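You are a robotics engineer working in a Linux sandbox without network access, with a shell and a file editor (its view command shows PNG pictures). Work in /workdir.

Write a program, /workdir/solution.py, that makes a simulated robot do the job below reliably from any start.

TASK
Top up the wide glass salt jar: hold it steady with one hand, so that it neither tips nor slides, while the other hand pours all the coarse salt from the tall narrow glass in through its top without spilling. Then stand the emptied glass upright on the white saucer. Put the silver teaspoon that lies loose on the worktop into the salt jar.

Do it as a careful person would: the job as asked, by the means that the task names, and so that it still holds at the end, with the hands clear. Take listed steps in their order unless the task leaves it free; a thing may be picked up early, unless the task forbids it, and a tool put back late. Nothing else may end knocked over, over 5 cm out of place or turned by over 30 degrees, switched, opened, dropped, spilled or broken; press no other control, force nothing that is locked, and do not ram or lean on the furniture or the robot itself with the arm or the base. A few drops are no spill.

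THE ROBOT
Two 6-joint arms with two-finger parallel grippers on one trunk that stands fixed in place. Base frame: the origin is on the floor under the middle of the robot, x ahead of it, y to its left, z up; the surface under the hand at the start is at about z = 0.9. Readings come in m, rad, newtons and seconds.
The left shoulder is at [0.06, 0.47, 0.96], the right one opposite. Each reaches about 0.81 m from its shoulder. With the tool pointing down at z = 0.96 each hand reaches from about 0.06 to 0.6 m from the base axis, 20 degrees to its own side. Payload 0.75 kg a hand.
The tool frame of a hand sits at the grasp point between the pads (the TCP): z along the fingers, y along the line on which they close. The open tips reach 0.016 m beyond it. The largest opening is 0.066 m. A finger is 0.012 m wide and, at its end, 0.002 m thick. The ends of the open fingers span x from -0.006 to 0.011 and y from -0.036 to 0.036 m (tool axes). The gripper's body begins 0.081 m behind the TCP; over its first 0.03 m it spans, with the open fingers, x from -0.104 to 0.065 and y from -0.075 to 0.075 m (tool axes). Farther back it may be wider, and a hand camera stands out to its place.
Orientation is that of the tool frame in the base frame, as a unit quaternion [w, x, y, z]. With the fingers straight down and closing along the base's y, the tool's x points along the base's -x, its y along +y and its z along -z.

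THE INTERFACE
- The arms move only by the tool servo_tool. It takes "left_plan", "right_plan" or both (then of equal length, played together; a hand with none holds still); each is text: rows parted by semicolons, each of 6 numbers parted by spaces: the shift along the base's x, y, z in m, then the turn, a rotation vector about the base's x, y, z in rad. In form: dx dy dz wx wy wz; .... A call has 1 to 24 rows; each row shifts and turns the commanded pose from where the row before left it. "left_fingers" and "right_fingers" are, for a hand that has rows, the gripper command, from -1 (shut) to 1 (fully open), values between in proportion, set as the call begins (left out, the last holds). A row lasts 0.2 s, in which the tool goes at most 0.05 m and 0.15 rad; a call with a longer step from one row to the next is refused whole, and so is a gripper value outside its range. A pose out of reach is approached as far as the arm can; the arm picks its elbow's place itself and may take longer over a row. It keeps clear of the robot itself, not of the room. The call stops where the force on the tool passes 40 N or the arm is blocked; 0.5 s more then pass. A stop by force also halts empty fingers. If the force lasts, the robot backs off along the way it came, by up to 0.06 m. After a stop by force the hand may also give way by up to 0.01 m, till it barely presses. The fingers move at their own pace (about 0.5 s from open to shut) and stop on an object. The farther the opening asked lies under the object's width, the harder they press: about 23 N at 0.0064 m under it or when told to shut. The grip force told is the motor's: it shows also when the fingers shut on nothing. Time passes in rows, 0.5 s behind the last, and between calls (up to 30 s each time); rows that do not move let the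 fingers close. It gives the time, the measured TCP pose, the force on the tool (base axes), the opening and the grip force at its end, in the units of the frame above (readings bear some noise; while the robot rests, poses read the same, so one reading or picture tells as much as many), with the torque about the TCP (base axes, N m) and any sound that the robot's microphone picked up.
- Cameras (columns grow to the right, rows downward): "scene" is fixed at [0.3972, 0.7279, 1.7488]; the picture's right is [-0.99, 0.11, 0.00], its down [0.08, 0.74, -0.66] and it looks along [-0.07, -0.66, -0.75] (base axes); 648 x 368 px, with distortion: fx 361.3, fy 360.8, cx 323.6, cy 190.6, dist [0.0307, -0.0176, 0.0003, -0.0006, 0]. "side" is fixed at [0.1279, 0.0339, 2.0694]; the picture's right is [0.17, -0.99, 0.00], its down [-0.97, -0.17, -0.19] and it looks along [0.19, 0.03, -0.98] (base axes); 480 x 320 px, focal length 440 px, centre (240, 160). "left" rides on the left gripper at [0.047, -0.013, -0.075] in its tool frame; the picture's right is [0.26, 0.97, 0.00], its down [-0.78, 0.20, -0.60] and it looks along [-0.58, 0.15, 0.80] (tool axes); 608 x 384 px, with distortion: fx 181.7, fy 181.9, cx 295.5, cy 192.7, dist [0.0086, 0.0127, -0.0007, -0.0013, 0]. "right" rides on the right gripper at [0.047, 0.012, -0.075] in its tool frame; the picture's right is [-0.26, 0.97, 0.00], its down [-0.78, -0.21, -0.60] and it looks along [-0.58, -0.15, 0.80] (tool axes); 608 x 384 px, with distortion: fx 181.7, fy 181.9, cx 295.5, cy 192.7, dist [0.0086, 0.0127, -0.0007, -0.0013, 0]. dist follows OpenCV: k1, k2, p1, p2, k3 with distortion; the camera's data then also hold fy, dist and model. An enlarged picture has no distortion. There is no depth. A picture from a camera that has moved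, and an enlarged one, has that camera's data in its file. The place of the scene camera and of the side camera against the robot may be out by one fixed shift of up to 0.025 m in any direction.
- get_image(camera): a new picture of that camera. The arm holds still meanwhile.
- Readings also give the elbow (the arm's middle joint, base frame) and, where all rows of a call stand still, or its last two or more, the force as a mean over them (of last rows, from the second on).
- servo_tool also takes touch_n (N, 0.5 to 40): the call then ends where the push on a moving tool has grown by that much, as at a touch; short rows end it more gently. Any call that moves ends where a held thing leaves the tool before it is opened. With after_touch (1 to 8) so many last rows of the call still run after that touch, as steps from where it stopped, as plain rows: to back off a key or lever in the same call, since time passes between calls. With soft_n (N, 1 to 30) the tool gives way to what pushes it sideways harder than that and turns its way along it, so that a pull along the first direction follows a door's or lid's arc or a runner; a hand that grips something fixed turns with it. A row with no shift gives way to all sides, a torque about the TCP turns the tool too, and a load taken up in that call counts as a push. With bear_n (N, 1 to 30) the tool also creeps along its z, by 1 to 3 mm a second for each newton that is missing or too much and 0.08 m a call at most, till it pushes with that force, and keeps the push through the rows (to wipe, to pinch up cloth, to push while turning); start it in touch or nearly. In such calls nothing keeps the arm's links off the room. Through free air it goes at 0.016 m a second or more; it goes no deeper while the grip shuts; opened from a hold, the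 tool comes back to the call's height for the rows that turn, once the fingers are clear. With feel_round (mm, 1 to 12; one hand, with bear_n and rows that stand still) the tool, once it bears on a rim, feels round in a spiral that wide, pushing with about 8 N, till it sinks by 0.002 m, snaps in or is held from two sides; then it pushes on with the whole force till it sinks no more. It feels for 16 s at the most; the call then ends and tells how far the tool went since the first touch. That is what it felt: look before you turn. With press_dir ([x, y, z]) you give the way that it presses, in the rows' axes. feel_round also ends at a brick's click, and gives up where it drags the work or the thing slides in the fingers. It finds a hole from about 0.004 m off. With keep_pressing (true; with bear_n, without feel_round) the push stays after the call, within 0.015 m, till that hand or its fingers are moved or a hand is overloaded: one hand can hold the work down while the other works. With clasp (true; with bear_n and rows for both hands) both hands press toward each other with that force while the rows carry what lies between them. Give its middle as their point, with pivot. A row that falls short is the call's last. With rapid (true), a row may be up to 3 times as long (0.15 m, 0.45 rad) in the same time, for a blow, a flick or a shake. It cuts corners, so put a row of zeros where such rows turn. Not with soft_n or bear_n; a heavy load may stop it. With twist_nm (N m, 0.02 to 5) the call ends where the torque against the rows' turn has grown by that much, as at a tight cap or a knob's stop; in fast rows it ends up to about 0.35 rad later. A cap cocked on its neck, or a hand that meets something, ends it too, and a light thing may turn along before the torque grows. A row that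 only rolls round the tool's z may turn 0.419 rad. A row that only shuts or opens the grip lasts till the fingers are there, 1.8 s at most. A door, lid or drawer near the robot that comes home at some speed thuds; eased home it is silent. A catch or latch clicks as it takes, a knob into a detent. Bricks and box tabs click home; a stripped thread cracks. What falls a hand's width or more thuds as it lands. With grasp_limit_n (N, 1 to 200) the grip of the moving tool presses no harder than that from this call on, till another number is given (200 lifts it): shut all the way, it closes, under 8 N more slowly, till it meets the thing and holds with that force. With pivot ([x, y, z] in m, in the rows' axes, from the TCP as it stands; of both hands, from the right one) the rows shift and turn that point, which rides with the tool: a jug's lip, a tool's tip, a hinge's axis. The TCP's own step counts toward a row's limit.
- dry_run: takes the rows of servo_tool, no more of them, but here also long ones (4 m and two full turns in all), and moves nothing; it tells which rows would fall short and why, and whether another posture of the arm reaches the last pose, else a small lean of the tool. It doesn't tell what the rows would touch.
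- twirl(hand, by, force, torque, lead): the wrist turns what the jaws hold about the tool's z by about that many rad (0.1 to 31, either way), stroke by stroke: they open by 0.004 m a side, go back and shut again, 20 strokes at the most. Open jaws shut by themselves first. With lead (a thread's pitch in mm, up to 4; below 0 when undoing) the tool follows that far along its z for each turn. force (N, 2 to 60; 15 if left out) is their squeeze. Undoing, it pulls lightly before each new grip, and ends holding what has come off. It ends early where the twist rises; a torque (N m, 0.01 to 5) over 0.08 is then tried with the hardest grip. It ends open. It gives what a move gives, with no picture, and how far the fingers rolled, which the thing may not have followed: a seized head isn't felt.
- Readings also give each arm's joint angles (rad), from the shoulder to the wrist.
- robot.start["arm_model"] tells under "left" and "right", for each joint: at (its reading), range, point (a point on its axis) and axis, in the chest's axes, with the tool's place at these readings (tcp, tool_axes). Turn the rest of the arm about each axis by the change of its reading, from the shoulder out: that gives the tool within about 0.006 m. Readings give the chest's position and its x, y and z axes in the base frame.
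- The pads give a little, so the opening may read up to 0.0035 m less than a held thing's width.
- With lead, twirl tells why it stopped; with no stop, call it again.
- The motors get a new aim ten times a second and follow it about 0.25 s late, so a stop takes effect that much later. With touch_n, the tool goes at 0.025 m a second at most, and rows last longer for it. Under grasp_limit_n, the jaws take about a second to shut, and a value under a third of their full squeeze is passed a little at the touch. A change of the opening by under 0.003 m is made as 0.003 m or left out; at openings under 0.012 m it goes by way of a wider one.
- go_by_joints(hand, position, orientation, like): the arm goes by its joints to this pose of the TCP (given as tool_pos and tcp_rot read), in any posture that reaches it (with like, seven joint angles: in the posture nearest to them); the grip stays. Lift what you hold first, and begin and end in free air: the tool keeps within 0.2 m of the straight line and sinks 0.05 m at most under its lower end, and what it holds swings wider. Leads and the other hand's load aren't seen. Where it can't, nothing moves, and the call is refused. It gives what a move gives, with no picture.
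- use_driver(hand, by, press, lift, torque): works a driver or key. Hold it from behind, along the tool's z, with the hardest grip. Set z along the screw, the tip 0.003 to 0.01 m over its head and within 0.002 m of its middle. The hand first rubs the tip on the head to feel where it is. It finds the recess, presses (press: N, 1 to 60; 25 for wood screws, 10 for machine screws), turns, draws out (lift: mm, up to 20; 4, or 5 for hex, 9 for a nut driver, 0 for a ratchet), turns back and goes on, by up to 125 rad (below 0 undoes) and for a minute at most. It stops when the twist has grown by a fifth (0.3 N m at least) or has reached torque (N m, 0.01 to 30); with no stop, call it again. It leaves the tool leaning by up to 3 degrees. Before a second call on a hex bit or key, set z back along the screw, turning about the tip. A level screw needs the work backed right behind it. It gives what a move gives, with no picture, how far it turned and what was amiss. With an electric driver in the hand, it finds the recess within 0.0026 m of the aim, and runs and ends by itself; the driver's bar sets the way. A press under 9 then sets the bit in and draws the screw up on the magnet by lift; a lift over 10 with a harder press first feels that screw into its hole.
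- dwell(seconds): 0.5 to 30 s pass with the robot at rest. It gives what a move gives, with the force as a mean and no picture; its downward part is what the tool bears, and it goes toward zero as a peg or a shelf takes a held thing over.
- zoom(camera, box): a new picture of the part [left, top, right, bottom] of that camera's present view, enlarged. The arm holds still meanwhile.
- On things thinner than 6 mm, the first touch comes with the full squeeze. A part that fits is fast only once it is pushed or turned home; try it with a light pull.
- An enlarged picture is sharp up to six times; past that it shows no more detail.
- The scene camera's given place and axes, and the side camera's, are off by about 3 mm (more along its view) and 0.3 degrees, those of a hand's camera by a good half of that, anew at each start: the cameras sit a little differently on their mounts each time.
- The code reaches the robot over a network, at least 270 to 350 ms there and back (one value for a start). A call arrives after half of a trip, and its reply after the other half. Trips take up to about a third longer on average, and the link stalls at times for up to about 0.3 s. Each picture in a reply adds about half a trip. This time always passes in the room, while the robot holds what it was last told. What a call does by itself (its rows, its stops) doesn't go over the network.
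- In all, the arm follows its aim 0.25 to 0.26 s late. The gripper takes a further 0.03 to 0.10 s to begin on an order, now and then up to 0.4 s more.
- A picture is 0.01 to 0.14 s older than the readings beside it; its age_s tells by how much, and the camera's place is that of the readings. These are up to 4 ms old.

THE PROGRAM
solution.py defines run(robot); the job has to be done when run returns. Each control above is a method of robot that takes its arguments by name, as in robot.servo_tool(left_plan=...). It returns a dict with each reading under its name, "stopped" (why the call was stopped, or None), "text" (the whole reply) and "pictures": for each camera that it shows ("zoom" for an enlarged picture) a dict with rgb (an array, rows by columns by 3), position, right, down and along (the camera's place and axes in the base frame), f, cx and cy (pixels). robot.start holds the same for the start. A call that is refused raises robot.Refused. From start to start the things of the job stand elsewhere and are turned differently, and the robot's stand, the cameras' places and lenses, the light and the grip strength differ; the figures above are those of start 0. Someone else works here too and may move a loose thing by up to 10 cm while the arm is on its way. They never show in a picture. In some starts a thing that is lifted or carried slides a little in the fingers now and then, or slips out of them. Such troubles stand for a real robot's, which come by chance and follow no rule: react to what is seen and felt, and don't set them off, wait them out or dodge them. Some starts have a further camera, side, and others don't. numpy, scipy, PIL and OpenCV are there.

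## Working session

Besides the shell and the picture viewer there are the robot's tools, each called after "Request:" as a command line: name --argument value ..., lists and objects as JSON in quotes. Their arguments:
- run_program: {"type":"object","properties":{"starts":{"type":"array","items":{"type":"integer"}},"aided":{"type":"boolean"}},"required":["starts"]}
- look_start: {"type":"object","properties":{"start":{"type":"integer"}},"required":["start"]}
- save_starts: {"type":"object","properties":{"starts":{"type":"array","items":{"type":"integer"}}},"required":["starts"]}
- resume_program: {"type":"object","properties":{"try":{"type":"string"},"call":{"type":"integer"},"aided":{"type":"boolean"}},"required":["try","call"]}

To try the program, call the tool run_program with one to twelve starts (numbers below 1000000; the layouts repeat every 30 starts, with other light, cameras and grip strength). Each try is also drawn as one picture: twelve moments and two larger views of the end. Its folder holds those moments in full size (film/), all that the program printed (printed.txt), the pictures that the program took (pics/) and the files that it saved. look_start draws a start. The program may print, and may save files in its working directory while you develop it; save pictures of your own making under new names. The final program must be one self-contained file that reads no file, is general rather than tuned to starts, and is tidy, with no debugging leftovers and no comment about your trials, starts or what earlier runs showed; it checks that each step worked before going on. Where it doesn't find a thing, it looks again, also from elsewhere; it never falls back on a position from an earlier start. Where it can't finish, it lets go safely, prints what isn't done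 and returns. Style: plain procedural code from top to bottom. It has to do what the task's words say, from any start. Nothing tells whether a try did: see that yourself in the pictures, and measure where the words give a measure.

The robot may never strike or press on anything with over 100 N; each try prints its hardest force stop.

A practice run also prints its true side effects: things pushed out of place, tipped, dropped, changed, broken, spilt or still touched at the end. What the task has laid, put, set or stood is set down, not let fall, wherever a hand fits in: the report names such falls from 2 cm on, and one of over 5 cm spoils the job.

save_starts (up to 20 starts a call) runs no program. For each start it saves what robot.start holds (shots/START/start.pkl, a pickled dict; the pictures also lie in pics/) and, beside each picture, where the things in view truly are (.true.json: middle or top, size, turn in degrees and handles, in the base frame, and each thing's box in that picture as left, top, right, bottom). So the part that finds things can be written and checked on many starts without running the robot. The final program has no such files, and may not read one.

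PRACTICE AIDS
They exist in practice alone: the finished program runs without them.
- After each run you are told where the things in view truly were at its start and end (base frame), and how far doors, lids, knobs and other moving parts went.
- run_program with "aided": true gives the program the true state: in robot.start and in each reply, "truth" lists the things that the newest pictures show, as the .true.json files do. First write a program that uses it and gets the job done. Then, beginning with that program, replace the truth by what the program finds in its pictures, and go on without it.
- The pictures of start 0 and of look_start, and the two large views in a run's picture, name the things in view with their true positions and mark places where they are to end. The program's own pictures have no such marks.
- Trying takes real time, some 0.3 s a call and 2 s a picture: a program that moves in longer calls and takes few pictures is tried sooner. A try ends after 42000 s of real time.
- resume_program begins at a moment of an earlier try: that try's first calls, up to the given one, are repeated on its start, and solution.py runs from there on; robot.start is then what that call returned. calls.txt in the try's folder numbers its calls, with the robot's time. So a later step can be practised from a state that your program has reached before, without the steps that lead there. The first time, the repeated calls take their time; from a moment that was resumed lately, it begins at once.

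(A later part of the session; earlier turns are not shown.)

```bash
cd /workdir; cat parts/80_job* parts/85_spoonjob*; cat dev/wrap.py; cat build.sh
```

```text
# ---------------------------------------------------------------- taking and leaving things

GRIPPED = {"glass": (0.044, 0.062), "spoon": (0.004, 0.017), "jar": (0.002, 0.018)}    # the fingers' opening


def holds(world, hand, name):
    return world["holding"][hand] == name and GRIPPED[name][0] < world["opening"][hand] < GRIPPED[name][1]


def held_pose(world, hand):
    """Pose of the thing that a hand has gripped."""
    position, axes = tool_pose(world, hand)
    return position + axes @ world["grip"][hand][0], axes @ world["grip"][hand][1]


def note_grip(world, hand, pose):
    """Note that the thing in a hand is at this pose."""
    position, axes = tool_pose(world, hand)
    grip = (pose[0] - position) @ axes, axes.T @ pose[1]
    world["grip"][hand] = grip
    world["load"][hand] = glass_balls(grip) if world["holding"][hand] == "glass" else spoon_balls(grip)


def come_to(robot, world, hand, name, pose):
    """Bring a hand to a pose close before a thing; False unless the thing is still there."""
    before = world["things"][name]
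    if not travel(robot, world, hand, pose):
        return False
    world["way out"][hand] = pose
    shots = look_round(robot, world, [hand])
    return close_look(world, shots[0], name) and not has_moved(before, world["things"][name])


def grip_thing(robot, world, hand, name):
    """Shut the fingers on the glass or the spoon, which that brings midway between them."""
    set_fingers(robot, world, hand, 0)
    place, axes = world["things"][name]
    across = np.cross(UP, np.cross(tool_pose(world, hand)[1][:, 1], UP))
    world["holding"][hand] = name
    note_grip(world, hand, (place + across * (across @ (tool_pose(world, hand)[0] - place)), axes))
    if not holds(world, hand, name):
        return False
    world["taken from"][name] = world["things"].pop(name)
    return True


def let_go(robot, world, hand):
    """Open the fingers and draw the hand straight back."""
    name = world["holding"][hand]
    if name:
        set_fingers(robot, world, hand, {"glass": OPEN, "jar": RIM_OPENING, "spoon": 0.024}[name])
    world["holding"][hand], world["load"][hand] = None, NO_LOAD
    if hand in world["way out"]:
        go_straight(robot, world, hand, world["way out"].pop(hand), 0.3)


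# ---------------------------------------------------------------- the glass and the jar

def take_glass(robot, world, plan):
    """Grip the standing glass from the side."""
    def grasp(distance):
        return backed_off(tool_for(plan["grip"], *world["things"]["glass"]), distance)

    if plan is None:
        return False
    world["things"]["glass"] = world["things"]["glass"][0], about(2, plan["heading"])
    set_fingers(robot, world, "right", OPEN)
    if not come_to(robot, world, "right", "glass", grasp(STAND_OFF)):
        return False
    return (go_straight(robot, world, "right", grasp(0.05), within=0.003)
            and close_look(world, snap(robot, world, "right"), "glass")
            and go_straight(robot, world, "right", grasp(0.025), 0.2, 0.0025)
            and go_straight(robot, world, "right", grasp(0), 0.2, 0.003)
            and close_look(world, snap(robot, world, "right"), "glass")
            and settle(robot, world, "right", grasp(0), 0.003)
            and grip_thing(robot, world, "right", "glass"))


def check_grip(robot, world):
    """See how the glass sits in the fingers, for it may slide or swing; return the shot, or None if it is gone."""
    shot = snap(robot, world, "right")
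    place, axes = held_pose(world, "right")
    pivot = np.array([0, 0, axes[:, 2] @ (tool_pose(world, "right")[0] - place)])

    def poses(settings):
        swung = axes @ about(1, settings[..., 3]) @ about(0, settings[..., 4])
        return place + (pivot + settings[..., :3]) @ axes.T - swung @ pivot, swung

    def fit(settings, reach):
        return glass_fit(world, shot, poses(settings), reach)

    slides = np.arange(-0.024, 0.0241, 0.002)
    setting, score = best_of(fit, combinations(slides, [0], slides, np.arange(-30, 31, 3) * DEG, [0]),
                             [0.001, 0.0005, 0.001, 0.02, 0.008], 0.004)
    if score > max(SEEN, refine(fit, np.zeros(5), [0.0004, 0.0005, 0.0004, 0.006, 0.008])[1] + 0.04):
        note_grip(world, "right", poses(setting))
    if holds(world, "right", "glass"):
        return shot


def graininess(world, shot):
    """Share of the lower part of the held glass in which a shot shows the edges of grains."""
    points = carry_points(held_pose(world, "right"),
                          combinations([-0.012], np.linspace(-0.014, 0.014, 30), np.linspace(0.014, 0.034, 30)))
    slope = np.hypot(*np.gradient(cv2.GaussianBlur(shot["light"], (0, 0), 1.5)))
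    return (sample(slope, to_pixels(shot, camera_pose(world, shot), points)) > 0.008).mean()


def carry_glass(robot, world, foot, heading):
    """Carry the glass, upright, till its foot is at this place."""
    def postures(settings):
        return inverse(world["arm"]["right"], *tool_for(world["grip"]["right"], settings[..., :3], about(2, settings[..., 3])))

    world["way out"].pop("right", None)
    lacking = TOP + 0.022 - held_pose(world, "right")[0][2]
    if lacking > 0.004 and not (go_straight(robot, world, "right", raised(tool_pose(world, "right"), lacking))
                                and check_grip(robot, world)):
        return False
    place, axes = held_pose(world, "right")
    path = find_route(world, "right", np.r_[place, heading_of(axes)], np.r_[foot, heading], postures,
                      np.array([0.08, 0.08, 0.1, 0.3]))
    return path is not None and follow(robot, world, "right", path, 0.5) and bool(check_grip(robot, world))


def hold_jar(robot, world):
    """Pinch the jar's rim with the left hand, where that leaves room for the pour."""
    plan = plan_hold(world)
    if plan is None:
        return False
    offset, axes = plan["hold"][0] - world["things"]["jar"][0], plan["hold"][1]

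    def hold(share):
        return off_rim((world["things"]["jar"][0] + offset, axes), share)

    set_fingers(robot, world, "left", RIM_OPENING)
    if not (come_to(robot, world, "left", "jar", hold(1))
            and go_straight(robot, world, "left", hold(0.55), 0.25, 0.003)
            and close_look(world, snap(robot, world, "left"), "jar")
            and go_straight(robot, world, "left", hold(0), 0.2, 0.0025)):
        return False
    world["holding"]["left"] = "jar"
    set_fingers(robot, world, "left", 0, force=10)
    return holds(world, "left", "jar") and close_look(world, snap(robot, world, "left"), "jar")


def tip_glass(robot, world):
    """Tip the glass over the jar, aiming anew at each pause, and bring it upright again; True if it went all the way."""
    path, stage = None, 0
    for goal, pace in ((5, 0.5), (7, 0.15), (8, 0.15), (8, 0.15)):
        plan = plan_pour(world, stage)
        if plan is None or not holds(world, "left", "jar"):
            break
        path = plan[1]
        if not (follow(robot, world, "right", path[stage:goal + 1], pace) and check_grip(robot, world)):
            break
        stage = goal
    tilt = np.arccos(held_pose(world, "right")[1][2, 2])
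    if path is not None and holds(world, "right", "glass"):
        follow(robot, world, "right", path[:max(1, np.searchsorted(POUR[:, 0], tilt))][::-1], 0.6)
    return tilt > POUR[-1, 0] - 8 * DEG


def pour_salt(robot, world):
    """Take the glass, hold the jar, and pour till the glass is empty."""
    if not (holds(world, "right", "glass") or take_glass(robot, world, plan_grasp(world))):
        return False
    plan = hold_jar(robot, world) and plan_pour(world, 0)
    if not plan:
        return False
    foot = pour_poses(world["things"]["jar"][0], *plan[0][:, None])[0][0]
    if not (carry_glass(robot, world, foot, plan[0][0]) and tip_glass(robot, world)):
        return False
    shot = check_grip(robot, world)
    if not shot or graininess(world, shot) > 1.4:
        return False
    let_go(robot, world, "left")
    return True


def set_glass_down(robot, world, foot, heading):
    """Lower the glass, which hangs over this place, till it stands; let go and draw back."""
    pose = tool_for(world["grip"]["right"], foot, about(2, heading))
    if not (go_straight(robot, world, "right", raised(pose, 0.02), within=0.0025)
            and go_straight(robot, world, "right", raised(pose, 0.007), 0.15)
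            and sink_to_touch(robot, world, "right", 0.025)):
        return False
    world["things"]["glass"] = standing(np.r_[held_pose(world, "right")[0][:2], heading], foot[2])
    world["way out"]["right"] = backed_off(tool_pose(world, "right"), STAND_OFF)
    let_go(robot, world, "right")
    return True


def bring_glass_over(robot, world, foot):
    """Carry the glass till it hangs over a place to stand; return its heading there, or None."""
    cost, joints = side_approaches(world, world["grip"]["right"], foot)
    best = (cost + 0.3 * posture_distance(joints, true_joints(world, "right"))).argmin()
    if cost[best] < 40 and carry_glass(robot, world, foot + 0.035 * UP, HEADINGS[best]):
        return HEADINGS[best]


def stand_glass(robot, world):
    """Stand the emptied glass on the saucer."""
    go_to_viewpoint(robot, world, "left", ((0.42, 0.2, 1.12), (-95, 70, 0)))
    if not (holds(world, "right", "glass") or take_glass(robot, world, plan_regrasp(world))):
        return False
    look_round(robot, world, ["left"])
    saucer = world["things"]["saucer"]
    heading = bring_glass_over(robot, world, saucer[0] + SAUCER_WELL * UP)
    if heading is None:
        return False
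    look_round(robot, world, ["left"])
    if has_moved(saucer, world["things"]["saucer"]) or not set_glass_down(robot, world, saucer[0] + SAUCER_WELL * UP, heading):
        return False
    world["loose"].remove("glass")
    upright = close_look(world, look_round(robot, world, ["right"])[0], "glass")
    if not upright or np.linalg.norm((world["things"]["glass"][0] - world["things"]["saucer"][0])[:2]) > 0.02:
        world["loose"].add("glass")
        return False
    world["loose"].remove("saucer")
    go_to_viewpoint(robot, world, "right", PARKED)
    return True


# ---------------------------------------------------------------- the spoon

def take_spoon(robot, world):
    """Pinch the spoon's handle and lift it."""
    grip = plan_spoon(world)
    if grip is None:
        return False

    def grasp(height):
        return raised(tool_for(grip, *world["things"]["spoon"]), height)

    set_fingers(robot, world, "left", SPOON_OPENING)
    if not (come_to(robot, world, "left", "spoon", grasp(0.05))
            and go_straight(robot, world, "left", grasp(0.02), within=0.0025)
            and close_look(world, snap(robot, world, "left"), "spoon")
            and go_straight(robot, world, "left", grasp(0.005), 0.15, 0.003)
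            and sink_to_touch(robot, world, "left", 0.014)
            and grip_thing(robot, world, "left", "spoon")):
        return False
    return go_straight(robot, world, "left", world["way out"].pop("left"), 0.25) and holds(world, "left", "spoon")


def put_spoon(robot, world):
    """Lay the spoon into the jar."""
    if not (holds(world, "left", "spoon") or take_spoon(robot, world)):
        return False
    jar = world["things"]["jar"]
    cost, over, inside = best_way_in(world, world["grip"]["left"])
    if cost > 40 or not travel(robot, world, "left", over):
        return False
    look_round(robot, world, HANDS)
    if has_moved(jar, world["things"]["jar"]) or not settle(robot, world, "left", over, 0.003):
        return False
    world["way out"]["left"] = over
    if not (go_straight(robot, world, "left", raised(inside, 0.03), 0.3, 0.004)
            and go_straight(robot, world, "left", inside, 0.12) and holds(world, "left", "spoon")):
        return False
    let_go(robot, world, "left")
    go_to_viewpoint(robot, world, "left", PARKED)
    shots = look_round(robot, world)
    setting, fit = search(world, shots, "spoon", jar[0][:2] - 0.2, jar[0][:2] + 0.2)
    if fit > FOUND + 0.1:
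        world["things"]["spoon"] = standing(setting)
    return "spoon" not in world["things"]


# ---------------------------------------------------------------- the job

def put_back(robot, world):
    """Set the glass or the spoon down where it was taken from."""
    if holds(world, "right", "glass"):
        foot = world["taken from"]["glass"][0]
        heading = bring_glass_over(robot, world, foot)
        if heading is not None:
            set_glass_down(robot, world, foot, heading)
    if holds(world, "left", "spoon"):
        pose = tool_for(world["grip"]["left"], *world["taken from"]["spoon"])
        if (travel(robot, world, "left", raised(pose, 0.05)) and go_straight(robot, world, "left", raised(pose, 0.007), 0.2)
                and sink_to_touch(robot, world, "left", 0.016)):
            world["things"]["spoon"], world["way out"]["left"] = world["taken from"]["spoon"], raised(pose, 0.05)
            let_go(robot, world, "left")


def draw_back(robot, world):
    """Draw both hands away from the work; only a glass or spoon that is still gripped stays in them."""
    for hand, name in (("left", "spoon"), ("right", "glass")):
        if not holds(world, hand, name):
            if world["holding"][hand] == name and name not in world["things"]:
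                world["things"][name] = standing(np.r_[held_pose(world, hand)[0][:2], 0])
                world["way out"].setdefault(hand, backed_off(tool_pose(world, hand), STAND_OFF))
            let_go(robot, world, hand)
        elif name == "spoon" and hand in world["way out"]:
            go_straight(robot, world, hand, world["way out"].pop(hand))


def recover(robot, world, thorough):
    """After a step went wrong: draw back and look again; if `thorough`, with empty hands and from elsewhere."""
    draw_back(robot, world)
    if world["things"]:
        look_round(robot, world, HANDS)
    if thorough:
        put_back(robot, world)
        if not any(world["holding"].values()):
            shots = tour(robot, world, LOOKOUTS)
            find_things(world, shots + sum(picture_worktop(robot, world).values(), []))


def new_world(start):
    world = {"arm": {hand: read_arm(start, hand) for hand in HANDS}, "joints": {}, "opening": {},
             "sag": dict.fromkeys(HANDS, SAG), "calibration": np.zeros(len(CALIBRATION_SPREAD)), "survey": {},
             "things": {}, "loose": {"jar", "glass", "saucer", "spoon"}, "clutter": clutter_distances(True),
             "holding": dict.fromkeys(HANDS), "load": dict.fromkeys(HANDS, NO_LOAD),
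             "grip": {}, "way out": {}, "taken from": {}}
    take_readings(world, start)
    world["aim"] = dict(world["joints"])
    world["overview"] = {camera: make_shot(world, camera, picture)
                         for camera, picture in start["pictures"].items() if camera not in HANDS}
    return world


def carry_out(robot, world, step, needs):
    """Try a step till it has worked; False if it doesn't."""
    for attempt in range(ATTEMPTS):
        try:
            if attempt and step is not survey:
                recover(robot, world, thorough=attempt % 2 == 0)
            if set(needs) <= set(world["things"]) | set(world["holding"].values()) and step(robot, world):
                return True
        except robot.Refused as refusal:
            print("A call was refused:", refusal)
    return False


ATTEMPTS = 6


def run(robot):
    world = new_world(robot.start)
    steps = [(survey, (), "find the jar, the glass, the saucer and the teaspoon"),
             (pour_salt, ("glass", "jar", "saucer"), "pour the salt into the jar"),
             (stand_glass, ("glass", "saucer"), "stand the glass on the saucer"),
             (put_spoon, ("spoon", "jar"), "put the teaspoon into the jar")]
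    while steps and carry_out(robot, world, *steps[0][:2]):
        steps.pop(0)
    if steps:
        draw_back(robot, world)
        put_back(robot, world)
        for hand in HANDS:
            if not world["holding"][hand]:
                go_to_viewpoint(robot, world, hand, PARKED)
        print("Not done:", "; ".join(step[2] for step in steps))
    else:
        print("Done: the salt is in the jar, the glass on the saucer and the teaspoon in the jar.")


# ================= dev wrapper
import pickle, time, traceback
LOG = []
WORLD = []
NO_SIDE = False
_new_world = new_world
def new_world(start):
    if NO_SIDE: start = {**start, 'pictures': {k: v for k, v in start['pictures'].items() if k != 'side'}}
    w = _new_world(start); WORLD.append(w); return w
def _snapshot():
    if not WORLD: return {}
    w = WORLD[0]
    return {k: (dict(w[k]) if isinstance(w[k], dict) else w[k]) for k in ('calibration', 'aim', 'things', 'sag', 'load', 'grip', 'holding') if k in w}
def mark(*a):
    LOG.append(('mark', {'text': ' '.join(str(x) for x in a)}, {}, _snapshot()))
class Proxy:
    def __init__(self, robot):
        self.robot = robot; self.start = robot.start; self.Refused = robot.Refused
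        LOG.append(('start', {}, robot.start, {}))
    def __getattr__(self, name):
        def call(**k):
            r = getattr(self.robot, name)(**k)
            LOG.append((name, k, r, _snapshot()))
            if r.get('stopped') or 'out of reach' in r.get('text', ''): print('  [%d] STOP %s %s' % (len(LOG) - 1, r.get('stopped'), r['text'][:100].replace('\n', ' ')))
            return r
        return call
def _traced(name, show=lambda a, r: r, loud=lambda r: False):
    f = globals()[name]
    def g(*a, **k):
        r = f(*a, **k)
        mark(name, *[x for x in a if isinstance(x, str)], '->', show(a, r))
        if loud(r): print('  [%d] %s' % (len(LOG) - 1, LOG[-1][1]['text']))
        return r
    globals()[name] = g
for _n in ('take_glass', 'hold_jar', 'come_to', 'carry_glass', 'set_glass_down', 'take_spoon', 'sink_to_touch', 'travel', 'close_look', 'tip_glass', 'grip_thing', 'survey', 'pour_salt', 'stand_glass', 'put_spoon'):
    _traced(_n, loud=lambda r: not r)
for _n in ('set_fingers', 'graininess', 'recover'):
    _traced(_n)
_traced('search', lambda a, r: '%s %.2f' % (np.round(r[0], 4), r[1]))
_traced('best_of', lambda a, r: '%s %.2f' % (np.round(r[0] * 1000).astype(int), r[1]))
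_traced('plan_grasp', lambda a, r: r and '%.1f h%.0f pitch %.0f' % (r['cost'], r['heading'] / DEG, np.arcsin(-r['grip'][1][2, 2]) / DEG), lambda r: r is None)
_traced('plan_hold', lambda a, r: r and '%.1f' % r['cost'], lambda r: r is None)
_traced('plan_pour', lambda a, r: r and str(np.round(r[0] / [DEG, 1, DEG, 1])), lambda r: r is None)
_traced('plan_spoon', lambda a, r: r is not None, lambda r: r is None)
_run = run
def run(robot):
    try:
        _run(Proxy(robot))
    except Exception:
        traceback.print_exc()
    mark('end')
    pickle.dump(LOG, open('log.pkl', 'wb'))
#!/bin/bash
cd /workdir
if [ "$1" = final ]; then cat parts/*.py > solution.py; else cat parts/*.py dev/wrap.py > solution.py; fi
python3 -c "import solution" && wc -l solution.py; rm -rf __pycache__
```

```bash
cd /workdir/dev; cat off.py trace.py est.py ov.py mo.py marks.py lead.py
```

```text
import pickle, sys, glob, time
sys.path.insert(0,'/workdir')
src=''.join(open(f).read() for f in sorted(glob.glob('/workdir/parts/*.py')))
open('/tmp/parts_all.py','w').write(src)
exec(compile(src,'/tmp/parts_all.py','exec'))
from montage import montage
np.set_printoptions(precision=2,suppress=True,linewidth=200)
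NAMES={'salt jar':'jar','beer glass':'glass','saucer':'saucer','long teaspoon':'spoon'}
class R_: pass
def load(run):
    if not run.startswith('/'): run='/workdir/runs/'+run.split('/')[-1]
    L=pickle.load(open(run+'/log.pkl','rb'))
    world=new_world(L[0][2])
    shots={}; T={}
    for i,e in enumerate(L):
        n,k,r=e[:3]
        if 'time' in r: take_readings(world,r)
        T={**T,**{NAMES[t['name']]:t for t in r.get('truth',[]) if t['name'] in NAMES}}
        for c,p in r.get('pictures',{}).items():
            s=make_shot(world,k.get('camera',c),p); s['rgb']=np.asarray(p['rgb']); s['zoomed']=c=='zoom'; s['truth']=T; s['snap']=e[3]; s['index']=i
            shots[i if i else c]=s
    if 'calibration' in L[-1][3]: world['calibration']=L[-1][3]['calibration']
    return L,world,shots
def ring(c,r,z,n=48):
    return np.r_[c[:2],0]+r*heading_vector(np.arange(n)*2*np.pi/n)+z*UP
def dots(im,shot,pose,P,col,sc):
    for u in to_pixels(shot,pose,np.asarray(P)):
        if u[0]>-100: cv2.circle(im,tuple(np.rint(((u+0.5)*sc-0.5)*16).astype(int)),12,col,-1,cv2.LINE_AA,4)
def canvas(shot,sc=1,gam=0.7):
    im=np.ascontiguousarray((255*(shot['rgb'][...,::-1]/255.)**gam).astype(np.uint8))
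    return cv2.resize(im,None,fx=sc,fy=sc,interpolation=cv2.INTER_CUBIC)
def overlay(world,shot,sc=1,gam=0.7):
    im=canvas(shot,sc,gam); pose=camera_pose(world,shot)
    for k,t in shot['truth'].items():
        c=np.array(t['centre'])
        if k=='jar': P=np.vstack([ring(c,0.061,c[2]+0.06),ring(c,0.063,c[2]-0.059)])
        if k=='glass': P=np.vstack([ring(c,0.031,c[2]+0.0625,24),ring(c,0.026,c[2]-0.0625,24)])
        if k=='saucer': P=ring(c,0.062,c[2]+0.007)
        if k=='spoon': P=c+np.linspace(-0.0675,0.0675,10)[:,None]*heading_vector(np.array(t['yaw']*DEG))
        dots(im,shot,pose,P,(0,0,255),sc)
    for h in HANDS:
        _,_,p,R=forward(world['arm'][h],shot['joints'][h]+world['calibration'][OFFSETS[h]]); g=shot['opening'][h]/2+0.001
        dots(im,shot,pose,carry_points((p,R),np.array([[x,s*g,0.016] for x in (-0.004,0.007) for s in (-1,1)])),(0,255,0),sc)
    return im
from off import *
np.set_printoptions(precision=4,suppress=True,linewidth=200)
L,world,shots=load(sys.argv[1]); a,b=int(sys.argv[2]),int(sys.argv[3])
T={}
for i in range(len(L)):
    n,k,r=L[i][:3]
    if 'time' in r: take_readings(world,r)
    new={NAMES[t['name']]:t for t in r.get('truth',[]) if t['name'] in NAMES}
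    ch=' '.join('%s%s y%s t%s'%(q,t['centre'],t.get('yaw'),t.get('tilt')) for q,t in new.items() if q in T and (t['centre']!=T[q]['centre'] or t.get('tilt')!=T[q].get('tilt')))
    T.update(new)
    if not a<=i<b: continue
    if n=='mark':
        th=L[i][3].get('things',{})
        print(i,k['text'],*['%s%s'%(q,np.round(th[q][0][:2],4)) for q in th if q in k['text']])
    elif n=='servo_tool':
        h='left' if 'left_plan' in k else 'right'
        print(i,'t%.0f'%r['time'],h[0],k[h+'_plan'].count(';')+1,tool_pose(world,h)[0],r[h+'_contact_force'],r[h+'_opening'],ch)
    elif ch: print(i,n,ch)
from off import *
def draw_est(world,shot,things,sc=1,gam=0.8):
    im=canvas(shot,sc,gam); pose=camera_pose(world,shot)
    for name,(p,R) in things.items():
        eye=(pose[0]-p)@R
        dots(im,shot,pose,carry_points((p,R),outline(name,eye,0)),(0,0,255),sc)
        if name=='jar': dots(im,shot,pose,np.vstack([ring(p,r,TOP+JAR_HEIGHT) for r in (0.063,0.058)]),(255,0,0),sc)
    for h in HANDS:
        _,_,p,R=forward(world['arm'][h],shot['joints'][h]+world['calibration'][OFFSETS[h]]); g=shot['opening'][h]/2+0.001
        dots(im,shot,pose,carry_points((p,R),np.array([[x,s*g,0.016] for x in (-0.004,0.007) for s in (-1,1)])),(0,255,0),sc)
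    return im
def after(L,i):
    j=i+1
    while j<len(L)-1 and L[j][0]!='servo_tool': j+=1
    return L[j-1][3]['things'] if L[j-1][3] else {}
if __name__=='__main__':
    ims=[];lab=[]
    for spec in sys.argv[3:]:
        run,idx=spec.split(':'); L,world,shots=load(run)
        for i in map(int,idx.split(',')):
            ims.append(draw_est(world,shots[i],after(L,i),float(sys.argv[2]))); lab.append(i)
    montage(ims,int(sys.argv[1]),'/workdir/v/m1.png',1,lab)
from off import *
L,world,shots=load(sys.argv[1]); cols=int(sys.argv[2]); sc=float(sys.argv[3]); idx=[int(a) for a in sys.argv[4:]]
montage([overlay(world,shots[i],sc) for i in idx],cols,'/workdir/v/m1.png',1,idx)
from off import *
L,world,shots=load(sys.argv[1]); cols=int(sys.argv[2]); sc=float(sys.argv[3]); idx=[int(a) for a in sys.argv[4:]]
montage([canvas(shots[i],sc,0.8) for i in idx],cols,'/workdir/v/m1.png',1,idx)
import pickle,sys
L=pickle.load(open(sys.argv[1]+'/log.pkl','rb'))
out=[]
for i,e in enumerate(L):
    if e[0]=='mark': out.append('\n[%d] %s:'%(i,e[1]['text']))
    elif e[2].get('pictures') and i: out.append(' %d%s%s'%(i,e[1].get('camera','')[:2],'z' if e[0]=='zoom' else ''))
print(''.join(out))
from off import *
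np.set_printoptions(precision=1,suppress=True,linewidth=200,formatter={'float':lambda x:'%6.1f'%x})
L,world,shots=load(sys.argv[1]); a,b=int(sys.argv[2]),int(sys.argv[3])
take_readings(world,L[0][2])
for i in range(len(L)):
    n,k,r,s=L[i]
    prev=dict(world['joints'])
    if 'time' in r: take_readings(world,r)
    if n=='servo_tool' and a<=i<b:
        h='left' if 'left_plan' in k else 'right'
        print(i,h[0],'%2d'%(k[h+'_plan'].count(';')+1),'move',1000*(world['joints'][h]-prev[h]),'lead',1000*(s['aim'][h]-world['joints'][h]))
```

```bash
cd /workdir; python3 dev/marks.py runs/008_start19 | head -120; ls runs/008_start19 runs/008_start19/film
```

```text
[3] travel left -> True: 4le
[6] travel left -> True: 7le
[10] travel left -> True: 11le
[14] travel left -> True: 15le
[18] travel left -> True: 19le
[21] travel left -> True:
[24] travel right -> True: 25ri
[27] travel right -> True: 28ri
[31] travel right -> True: 32ri
[35] travel right -> True: 36ri
[39] travel right -> True: 40ri
[42] travel right -> True: 43scz 44scz 45scz 46siz 47siz 48siz
[49] best_of -> [ 357 -181    0] 0.90:
[50] search saucer -> [ 0.357 -0.181  0.   ] 0.90:
[51] best_of -> [537 -92   0] 0.78:
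[52] search jar -> [ 0.5374 -0.092   0.    ] 0.78:
[53] best_of -> [ 549 -210    0] 0.84:
[54] search glass -> [ 0.5486 -0.2104  0.    ] 0.84:
[55] best_of -> [ 325  215 1853] 0.79:
[56] search spoon -> [0.3254 0.2152 1.853 ] 0.79:
[57] survey -> True:
[58] plan_grasp -> 7.4 h75 pitch 24:
[60] set_fingers right -> 0.066:
[62] travel right -> True: 63ri 64scz 65siz
[66] best_of -> [ 549 -211 1309] 0.72:
[67] close_look glass -> True:
[68] come_to right glass -> True: 70ri
[71] best_of -> [ 548 -211 1309] 0.76:
[72] close_look glass -> True: 75ri
[76] best_of -> [ 549 -211 1309] 0.71:
[77] close_look glass -> True:
[79] set_fingers right -> 0.0519:
[80] grip_thing right glass -> True:
[81] take_glass -> True:
[82] plan_hold -> 7.2:
[84] set_fingers left -> 0.0341:
[87] travel left -> True: 88le 89scz 90siz
[91] best_of -> [536 -89   0] 0.59:
[92] close_look jar -> True:
[93] come_to left jar -> True: 95le
[96] best_of -> [536 -89   0] 0.58:
[97] close_look jar -> True:
[103] set_fingers left -> 0.0086: 104le
[105] best_of -> [538 -90   0] 0.45:
[106] close_look jar -> True:
[107] hold_jar -> True:
[108] plan_pour -> [105.   1.   0.   1.]: 111ri
[112] best_of -> [  0   2  -2 -27 -10] 0.75: 114ri
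[115] best_of -> [   1    1   -8 -137   -6] 0.40:
[116] carry_glass -> True:
[117] plan_pour -> [68. -1. 12.  1.]: 122ri
[123] best_of -> [ -1   2   7 -38 -26] 0.51:
[124] plan_pour -> [68. -1. 12.  1.]: 127ri
[128] best_of -> [ 0 -1  1  0  9] 0.65:
[129] plan_pour -> [68. -1. 12.  1.]: 131ri
[132] best_of -> [-1  0  2 49  3] 0.70:
[133] plan_pour -> [60. -1. 12.  1.]: 135ri
[136] best_of -> [  1  -1  -1 -42   1] 0.56:
[141] tip_glass -> True: 142ri
[143] best_of -> [   2   -1   -1 -130   16] 0.79:
[144] graininess -> 0.6122222222222222:
[146] set_fingers left -> 0.0339:
[149] pour_salt -> True:
[152] travel left -> True: 153le 154scz 155siz
[156] best_of -> [531 -85   0] 0.81:
[157] search jar -> [ 0.5307 -0.085   0.    ] 0.81: 159ri
[160] best_of -> [ 2  0 25 47 22] 0.41:
[161] carry_glass -> True: 162le 163scz 164siz
[165] best_of -> [530 -85   0] 0.81:
[166] search jar -> [ 0.5305 -0.085   0.    ] 0.81:
[171] set_glass_down -> False:
[172] stand_glass -> False: 173le 174ri 175scz 176siz
[177] best_of -> [531 -86   0] 0.81:
[178] search jar -> [ 0.5307 -0.0856  0.    ] 0.81:
[179] recover -> None:
[181] travel left -> True: 182le 183scz 184siz
[185] best_of -> [531 -85   0] 0.81:
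[186] search jar -> [ 0.5307 -0.0854  0.    ] 0.81: 188ri
[189] best_of -> [   4   -1   -2 -125   10] 0.39:
[190] carry_glass -> True: 191le 192scz 193siz
[194] best_of -> [531 -85   0] 0.81:
[195] search jar -> [ 0.5307 -0.0854  0.    ] 0.81:
[201] set_glass_down -> False:
[202] stand_glass -> False: 203le 204ri 205scz 206siz
[207] best_of -> [531 -85   0] 0.81:
[208] search jar -> [ 0.5307 -0.0854  0.    ] 0.81: 210ri
[211] best_of -> [  1  -1 -21 -65  -4] 0.66:
[212] carry_glass -> True:
[221] sink_to_touch right -> True:
[223] set_fingers right -> 0.0656:
[225] set_glass_down -> True:
[227] travel left -> True: 228le
[230] travel left -> True: 231le
[235] travel left -> True: 236le
[239] travel left -> True:
[242] travel right -> True: 243ri
[245] travel right -> True: 246ri
[250] travel right -> True: 251ri
[254] travel right -> True: 255scz 256scz 257scz 258siz 259siz 260siz
[261] best_of -> [ 357 -180    0] 0.90:
[262] search saucer -> [ 0.3574 -0.18    0.    ] 0.90:
[263] best_of -> [531 -85   0] 0.84:
[264] search jar -> [ 0.5314 -0.085   0.    ] 0.84:
[265] best_of -> [ 549 -215    0] 0.67:
[266] search glass -> [ 0.5486 -0.215   0.    ] 0.67:
[267] best_of -> [ 325  216 1845] 0.76:
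[268] search spoon -> [0.3254 0.216  1.845 ] 0.76:
[269] recover -> None:
[271] travel left -> True:
[273] set_fingers right -> 0.0656:
[275] travel right -> True: 276ri 277scz 278siz
[279] best_of -> [ 549 -217 1309] 0.69:
[280] close_look glass -> True:
[281] come_to right glass -> True: 283ri
[284] best_of -> [ 549 -216 1309] 0.81:
[285] close_look glass -> True: 288ri
[289] best_of -> [ 549 -215 1309] 0.70:
[290] close_look glass -> True:
[292] set_fingers right -> 0.0521:
runs/008_start19:
calls.txt
film
film.png
log.pkl
pics
printed.txt
solution.py

runs/008_start19/film:
00_0s.png
01_32s.png
02_56s.png
03_82s.png
04_133s.png
05_169s.png
06_206s.png
07_265s.png
08_311s.png
09_396s.png
10_466s.png
11_582s.png
```

```bash
cd /workdir/dev; python3 trace.py 008_start19 76 225; python3 mo.py 008_start19 3 1 75 111 114 122 127 131 135 142 159
```

```text
76 best_of -> [ 549 -211 1309] 0.71
77 close_look glass -> True glass[ 0.5492 -0.2107]
78 t143 r 1 [ 0.5485 -0.2132  0.9523] [-4.7, -3.3, 2.7] 0.0519 glass[0.546, -0.208, 0.963] y1.0 t0
79 set_fingers right -> 0.0519
80 grip_thing right glass -> True
81 take_glass -> True
82 plan_hold -> 7.2
83 t144 l 1 [0.0672 0.2104 1.0784] [1.8, -2.5, 0.8] 0.0341 
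84 set_fingers left -> 0.0341
85 t149 l 15 [ 0.3102 -0.0032  1.1511] [-6.1, 13.2, -7.4] 0.0341 glass[0.546, -0.207, 0.963] y1.0 t0
86 t152 l 15 [ 0.5522 -0.036   1.0416] [-20.4, 24.4, -7.5] 0.0341 
87 travel left -> True
91 best_of -> [536 -89   0] 0.59
92 close_look jar -> True jar[ 0.536 -0.089]
93 come_to left jar -> True jar[ 0.536 -0.089]
94 t156 l 5 [ 0.5612 -0.0362  1.0385] [17.3, -22.1, 5.8] 0.0341 
96 best_of -> [536 -89   0] 0.58
97 close_look jar -> True jar[ 0.5363 -0.0887]
98 t158 l 6 [ 0.5701 -0.046   1.0221] [-18.8, 22.0, -4.2] 0.0341 
99 t160 l 4 [ 0.5727 -0.0427  1.0121] [14.8, -18.6, 4.7] 0.0341 
100 t162 l 4 [ 0.5718 -0.0399  1.0124] [-10.3, 13.3, -7.4] 0.0341 
101 t163 l 4 [ 0.5713 -0.0415  1.0146] [17.6, -21.6, 4.8] 0.0341 
102 t166 l 1 [ 0.5689 -0.0443  1.0149] [1.9, -2.2, 0.4] 0.0086 jar[0.536, -0.09, 0.959] y89.0 t0
103 set_fingers left -> 0.0086
105 best_of -> [538 -90   0] 0.45
106 close_look jar -> True jar[ 0.5381 -0.09  ]
107 hold_jar -> True jar[ 0.5381 -0.09  ]
108 plan_pour -> [105.   1.   0.   1.]
109 t169 r 5 [ 0.5467 -0.2124  0.9623] [1.0, 0.4, -11.8] 0.0519 glass[0.544, -0.207, 0.973] y2.0 t1
110 t170 r 4 [ 0.5488 -0.2117  0.9749] [2.4, -0.1, -11.0] 0.0519 glass[0.546, -0.206, 0.986] y2.0 t0
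112 best_of -> [  0   2  -2 -27 -10] 0.75
113 t176 r 11 [ 0.459  -0.1835  0.9861] [-17.1, -4.3, -2.2] 0.0519 glass[0.455, -0.179, 0.996] y31.0 t1
115 best_of -> [   1    1   -8 -137   -6] 0.40
116 carry_glass -> True
117 plan_pour -> [68. -1. 12.  1.]
118 t183 r 22 [ 0.622  -0.1502  1.0371] [23.3, 8.4, -3.3] 0.0513 jar[0.541, -0.089, 0.959] y92.0 t0 glass[0.613, -0.144, 1.043] y16.0 t45
119 t188 r 22 [ 0.6225 -0.1346  1.0536] [17.5, 5.3, -7.4] 0.0513 jar[0.54, -0.09, 0.959] y92.0 t0 glass[0.621, -0.134, 1.064] y-29.0 t18
120 t194 r 22 [ 0.6158 -0.1272  1.0584] [11.3, 6.1, -7.5] 0.0513 jar[0.535, -0.092, 0.959] y90.0 t0 glass[0.613, -0.132, 1.053] y131.0 t122
121 t199 r 22 [ 0.6144 -0.126   1.0671] [8.7, 3.1, -5.6] 0.0513 jar[0.528, -0.081, 0.959] y80.0 t0 glass[0.602, -0.121, 1.067] y75.0 t86
122 get_image jar[0.528, -0.082, 0.959] y81.0 t0
123 best_of -> [ -1   2   7 -38 -26] 0.51
124 plan_pour -> [68. -1. 12.  1.]
125 t206 r 22 [ 0.616  -0.1213  1.0806] [16.2, 8.5, -3.2] 0.0513 glass[0.604, -0.116, 1.079] y91.0 t97
126 t211 r 21 [ 0.6025 -0.1139  1.0903] [18.9, 10.7, -4.1] 0.0513 glass[0.591, -0.109, 1.086] y113.0 t115
128 best_of -> [ 0 -1  1  0  9] 0.65
129 plan_pour -> [68. -1. 12.  1.]
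130 t218 r 19 [ 0.5827 -0.1037  1.108 ] [17.6, 8.9, -4.8] 0.0513 glass[0.573, -0.101, 1.101] y126.0 t132
132 best_of -> [-1  0  2 49  3] 0.70
133 plan_pour -> [60. -1. 12.  1.]
134 t222 r 8 [ 0.5832 -0.1101  1.1069] [17.9, 9.2, -5.7] 0.0513 glass[0.573, -0.106, 1.1] y119.0 t130
136 best_of -> [  1  -1  -1 -42   1] 0.56
137 t229 r 20 [ 0.614  -0.1328  1.084 ] [-13.5, -8.4, -1.1] 0.0513 glass[0.603, -0.13, 1.078] y109.0 t120
138 t234 r 20 [ 0.6155 -0.1351  1.08  ] [-5.0, -2.6, 0.5] 0.0513 glass[0.616, -0.141, 1.085] y-44.0 t67
139 t238 r 19 [ 0.6151 -0.1384  1.0744] [-12.2, -6.2, 0.5] 0.0513 glass[0.604, -0.132, 1.079] y26.0 t64
140 t243 r 19 [ 0.5852 -0.1939  0.9849] [2.8, 2.4, 3.6] 0.0508 glass[0.582, -0.192, 0.997] y-6.0 t6
141 tip_glass -> True
142 get_image glass[0.582, -0.192, 0.996] y-6.0 t6
143 best_of -> [   2   -1   -1 -130   16] 0.79
144 graininess -> 0.6122222222222222
145 t246 l 1 [ 0.5691 -0.042   1.0209] [-11.8, 16.9, -7.0] 0.0339 glass[0.582, -0.192, 0.995] y-6.0 t6
146 set_fingers left -> 0.0339
147 t248 l 7 [ 0.5544 -0.0332  1.0437] [20.1, -25.9, 4.2] 0.0339 
148 t250 l 4 [ 0.5514 -0.0343  1.0606] [9.7, -12.3, -0.3] 0.0339 glass[0.582, -0.192, 0.994] y-7.0 t6
149 pour_salt -> True
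150 t254 l 14 [0.5005 0.0966 1.0914] [15.5, -14.5, 5.3] 0.0339 glass[0.581, -0.192, 0.993] y-7.0 t6
151 t258 l 13 [0.4184 0.2067 1.123 ] [12.0, -7.1, 2.6] 0.0339 glass[0.581, -0.192, 0.992] y-7.0 t6
152 travel left -> True
156 best_of -> [531 -85   0] 0.81
157 search jar -> [ 0.5307 -0.085   0.    ] 0.81 jar[ 0.5381 -0.09  ]
158 t265 r 22 [ 0.3618 -0.1834  0.995 ] [-0.8, -0.9, 2.0] 0.0508 glass[0.358, -0.181, 1.007] y51.0 t3
159 get_image glass[0.358, -0.181, 1.006] y51.0 t3
160 best_of -> [ 2  0 25 47 22] 0.41
161 carry_glass -> True
162 get_image glass[0.357, -0.181, 1.006] y51.0 t3
165 best_of -> [530 -85   0] 0.81
166 search jar -> [ 0.5305 -0.085   0.    ] 0.81 jar[ 0.5381 -0.09  ]
167 t270 r 6 [ 0.3598 -0.1823  0.9578] [1.3, 0.7, 6.3] 0.0508 glass[0.356, -0.18, 0.969] y52.0 t2
168 t273 r 6 [ 0.3603 -0.1804  0.9559] [3.3, -1.9, 20.1] 0.0506 glass[0.356, -0.178, 0.969] y51.0 t0
169 t274 r 4 [ 0.3606 -0.1802  0.9554] [-3.9, -6.0, 30.0] 0.0508 glass[0.357, -0.178, 0.969] y52.0 t0
170 t276 r 4 [ 0.3609 -0.1802  0.9552] [-1.5, -0.3, -1.8] 0.0508 glass[0.357, -0.177, 0.969] y52.0 t0
171 set_glass_down -> False
172 stand_glass -> False
177 best_of -> [531 -86   0] 0.81
178 search jar -> [ 0.5307 -0.0856  0.    ] 0.81 jar[ 0.5381 -0.09  ]
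179 recover -> None
180 t280 l 4 [0.4227 0.198  1.1186] [-15.4, 9.3, -11.4] 0.0339 
181 travel left -> True
185 best_of -> [531 -85   0] 0.81
186 search jar -> [ 0.5307 -0.0854  0.    ] 0.81 jar[ 0.5381 -0.09  ]
187 t284 r 5 [ 0.3618 -0.185   0.9582] [-3.0, -0.4, -9.1] 0.0508 glass[0.358, -0.181, 0.972] y53.0 t3
188 get_image glass[0.359, -0.181, 0.972] y53.0 t3
189 best_of -> [   4   -1   -2 -125   10] 0.39
190 carry_glass -> True
192 zoom glass[0.359, -0.181, 0.973] y53.0 t3
194 best_of -> [531 -85   0] 0.81
195 search jar -> [ 0.5307 -0.0854  0.    ] 0.81 jar[ 0.5381 -0.09  ]
196 t289 r 4 [ 0.3601 -0.1835  0.9559] [15.4, 5.9, -2.0] 0.0508 glass[0.356, -0.18, 0.969] y52.0 t2
197 t291 r 5 [ 0.3602 -0.1807  0.955 ] [3.4, -3.2, 15.7] 0.0508 glass[0.356, -0.178, 0.969] y52.0 t0
198 t293 r 4 [ 0.3605 -0.1809  0.9548] [-2.3, -8.0, 26.3] 0.0508 
199 t294 r 4 [ 0.361  -0.1805  0.9549] [-5.3, -11.6, 38.5] 0.0508 glass[0.357, -0.178, 0.969] y52.0 t0
200 t296 r 4 [ 0.3609 -0.1798  0.9554] [-1.5, -1.0, -0.6] 0.0506 
201 set_glass_down -> False
202 stand_glass -> False
207 best_of -> [531 -85   0] 0.81
208 search jar -> [ 0.5307 -0.0854  0.    ] 0.81 jar[ 0.5381 -0.09  ]
209 t302 r 14 [ 0.5533 -0.2166  0.9487] [-16.3, -5.8, 3.2] 0.0506 glass[0.551, -0.213, 0.963] y15.0 t0
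211 best_of -> [  1  -1 -21 -65  -4] 0.66
212 carry_glass -> True
213 t306 r 5 [ 0.5494 -0.2129  0.9567] [0.4, 0.7, -10.2] 0.0506 glass[0.547, -0.209, 0.97] y16.0 t2
214 t307 r 4 [ 0.55   -0.213   0.9709] [4.9, 2.3, -9.2] 0.0506 glass[0.548, -0.209, 0.984] y15.0 t2
215 t309 r 6 [ 0.5493 -0.2147  0.9611] [5.1, 1.3, 4.4] 0.0506 glass[0.546, -0.21, 0.975] y15.0 t2
216 t310 r 1 [ 0.5488 -0.2149  0.9597] [4.3, 1.6, 3.4] 0.0506 glass[0.546, -0.21, 0.973] y15.0 t2
217 t312 r 1 [ 0.5492 -0.2148  0.9587] [2.7, 0.8, 3.8] 0.0506 
218 t312 r 1 [ 0.5487 -0.2149  0.9572] [2.6, 0.4, 5.6] 0.0506 glass[0.546, -0.21, 0.971] y15.0 t2
219 t314 r 1 [ 0.5489 -0.2147  0.9559] [2.7, 0.0, 4.4] 0.0506 glass[0.546, -0.21, 0.969] y15.0 t2
220 t315 r 1 [ 0.5489 -0.2147  0.9559] [-3.6, 0.1, 1.0] 0.0506 
221 sink_to_touch right -> True
222 t316 r 1 [ 0.5487 -0.2146  0.9548] [-4.0, -0.7, -0.6] 0.0656 glass[0.547, -0.211, 0.963] y16.0 t2
223 set_fingers right -> 0.0656
224 t319 r 9 [ 0.5427 -0.2746  1.0109] [8.6, 2.2, -5.8] 0.0656 glass[0.547, -0.213, 0.963] y16.0 t0
```

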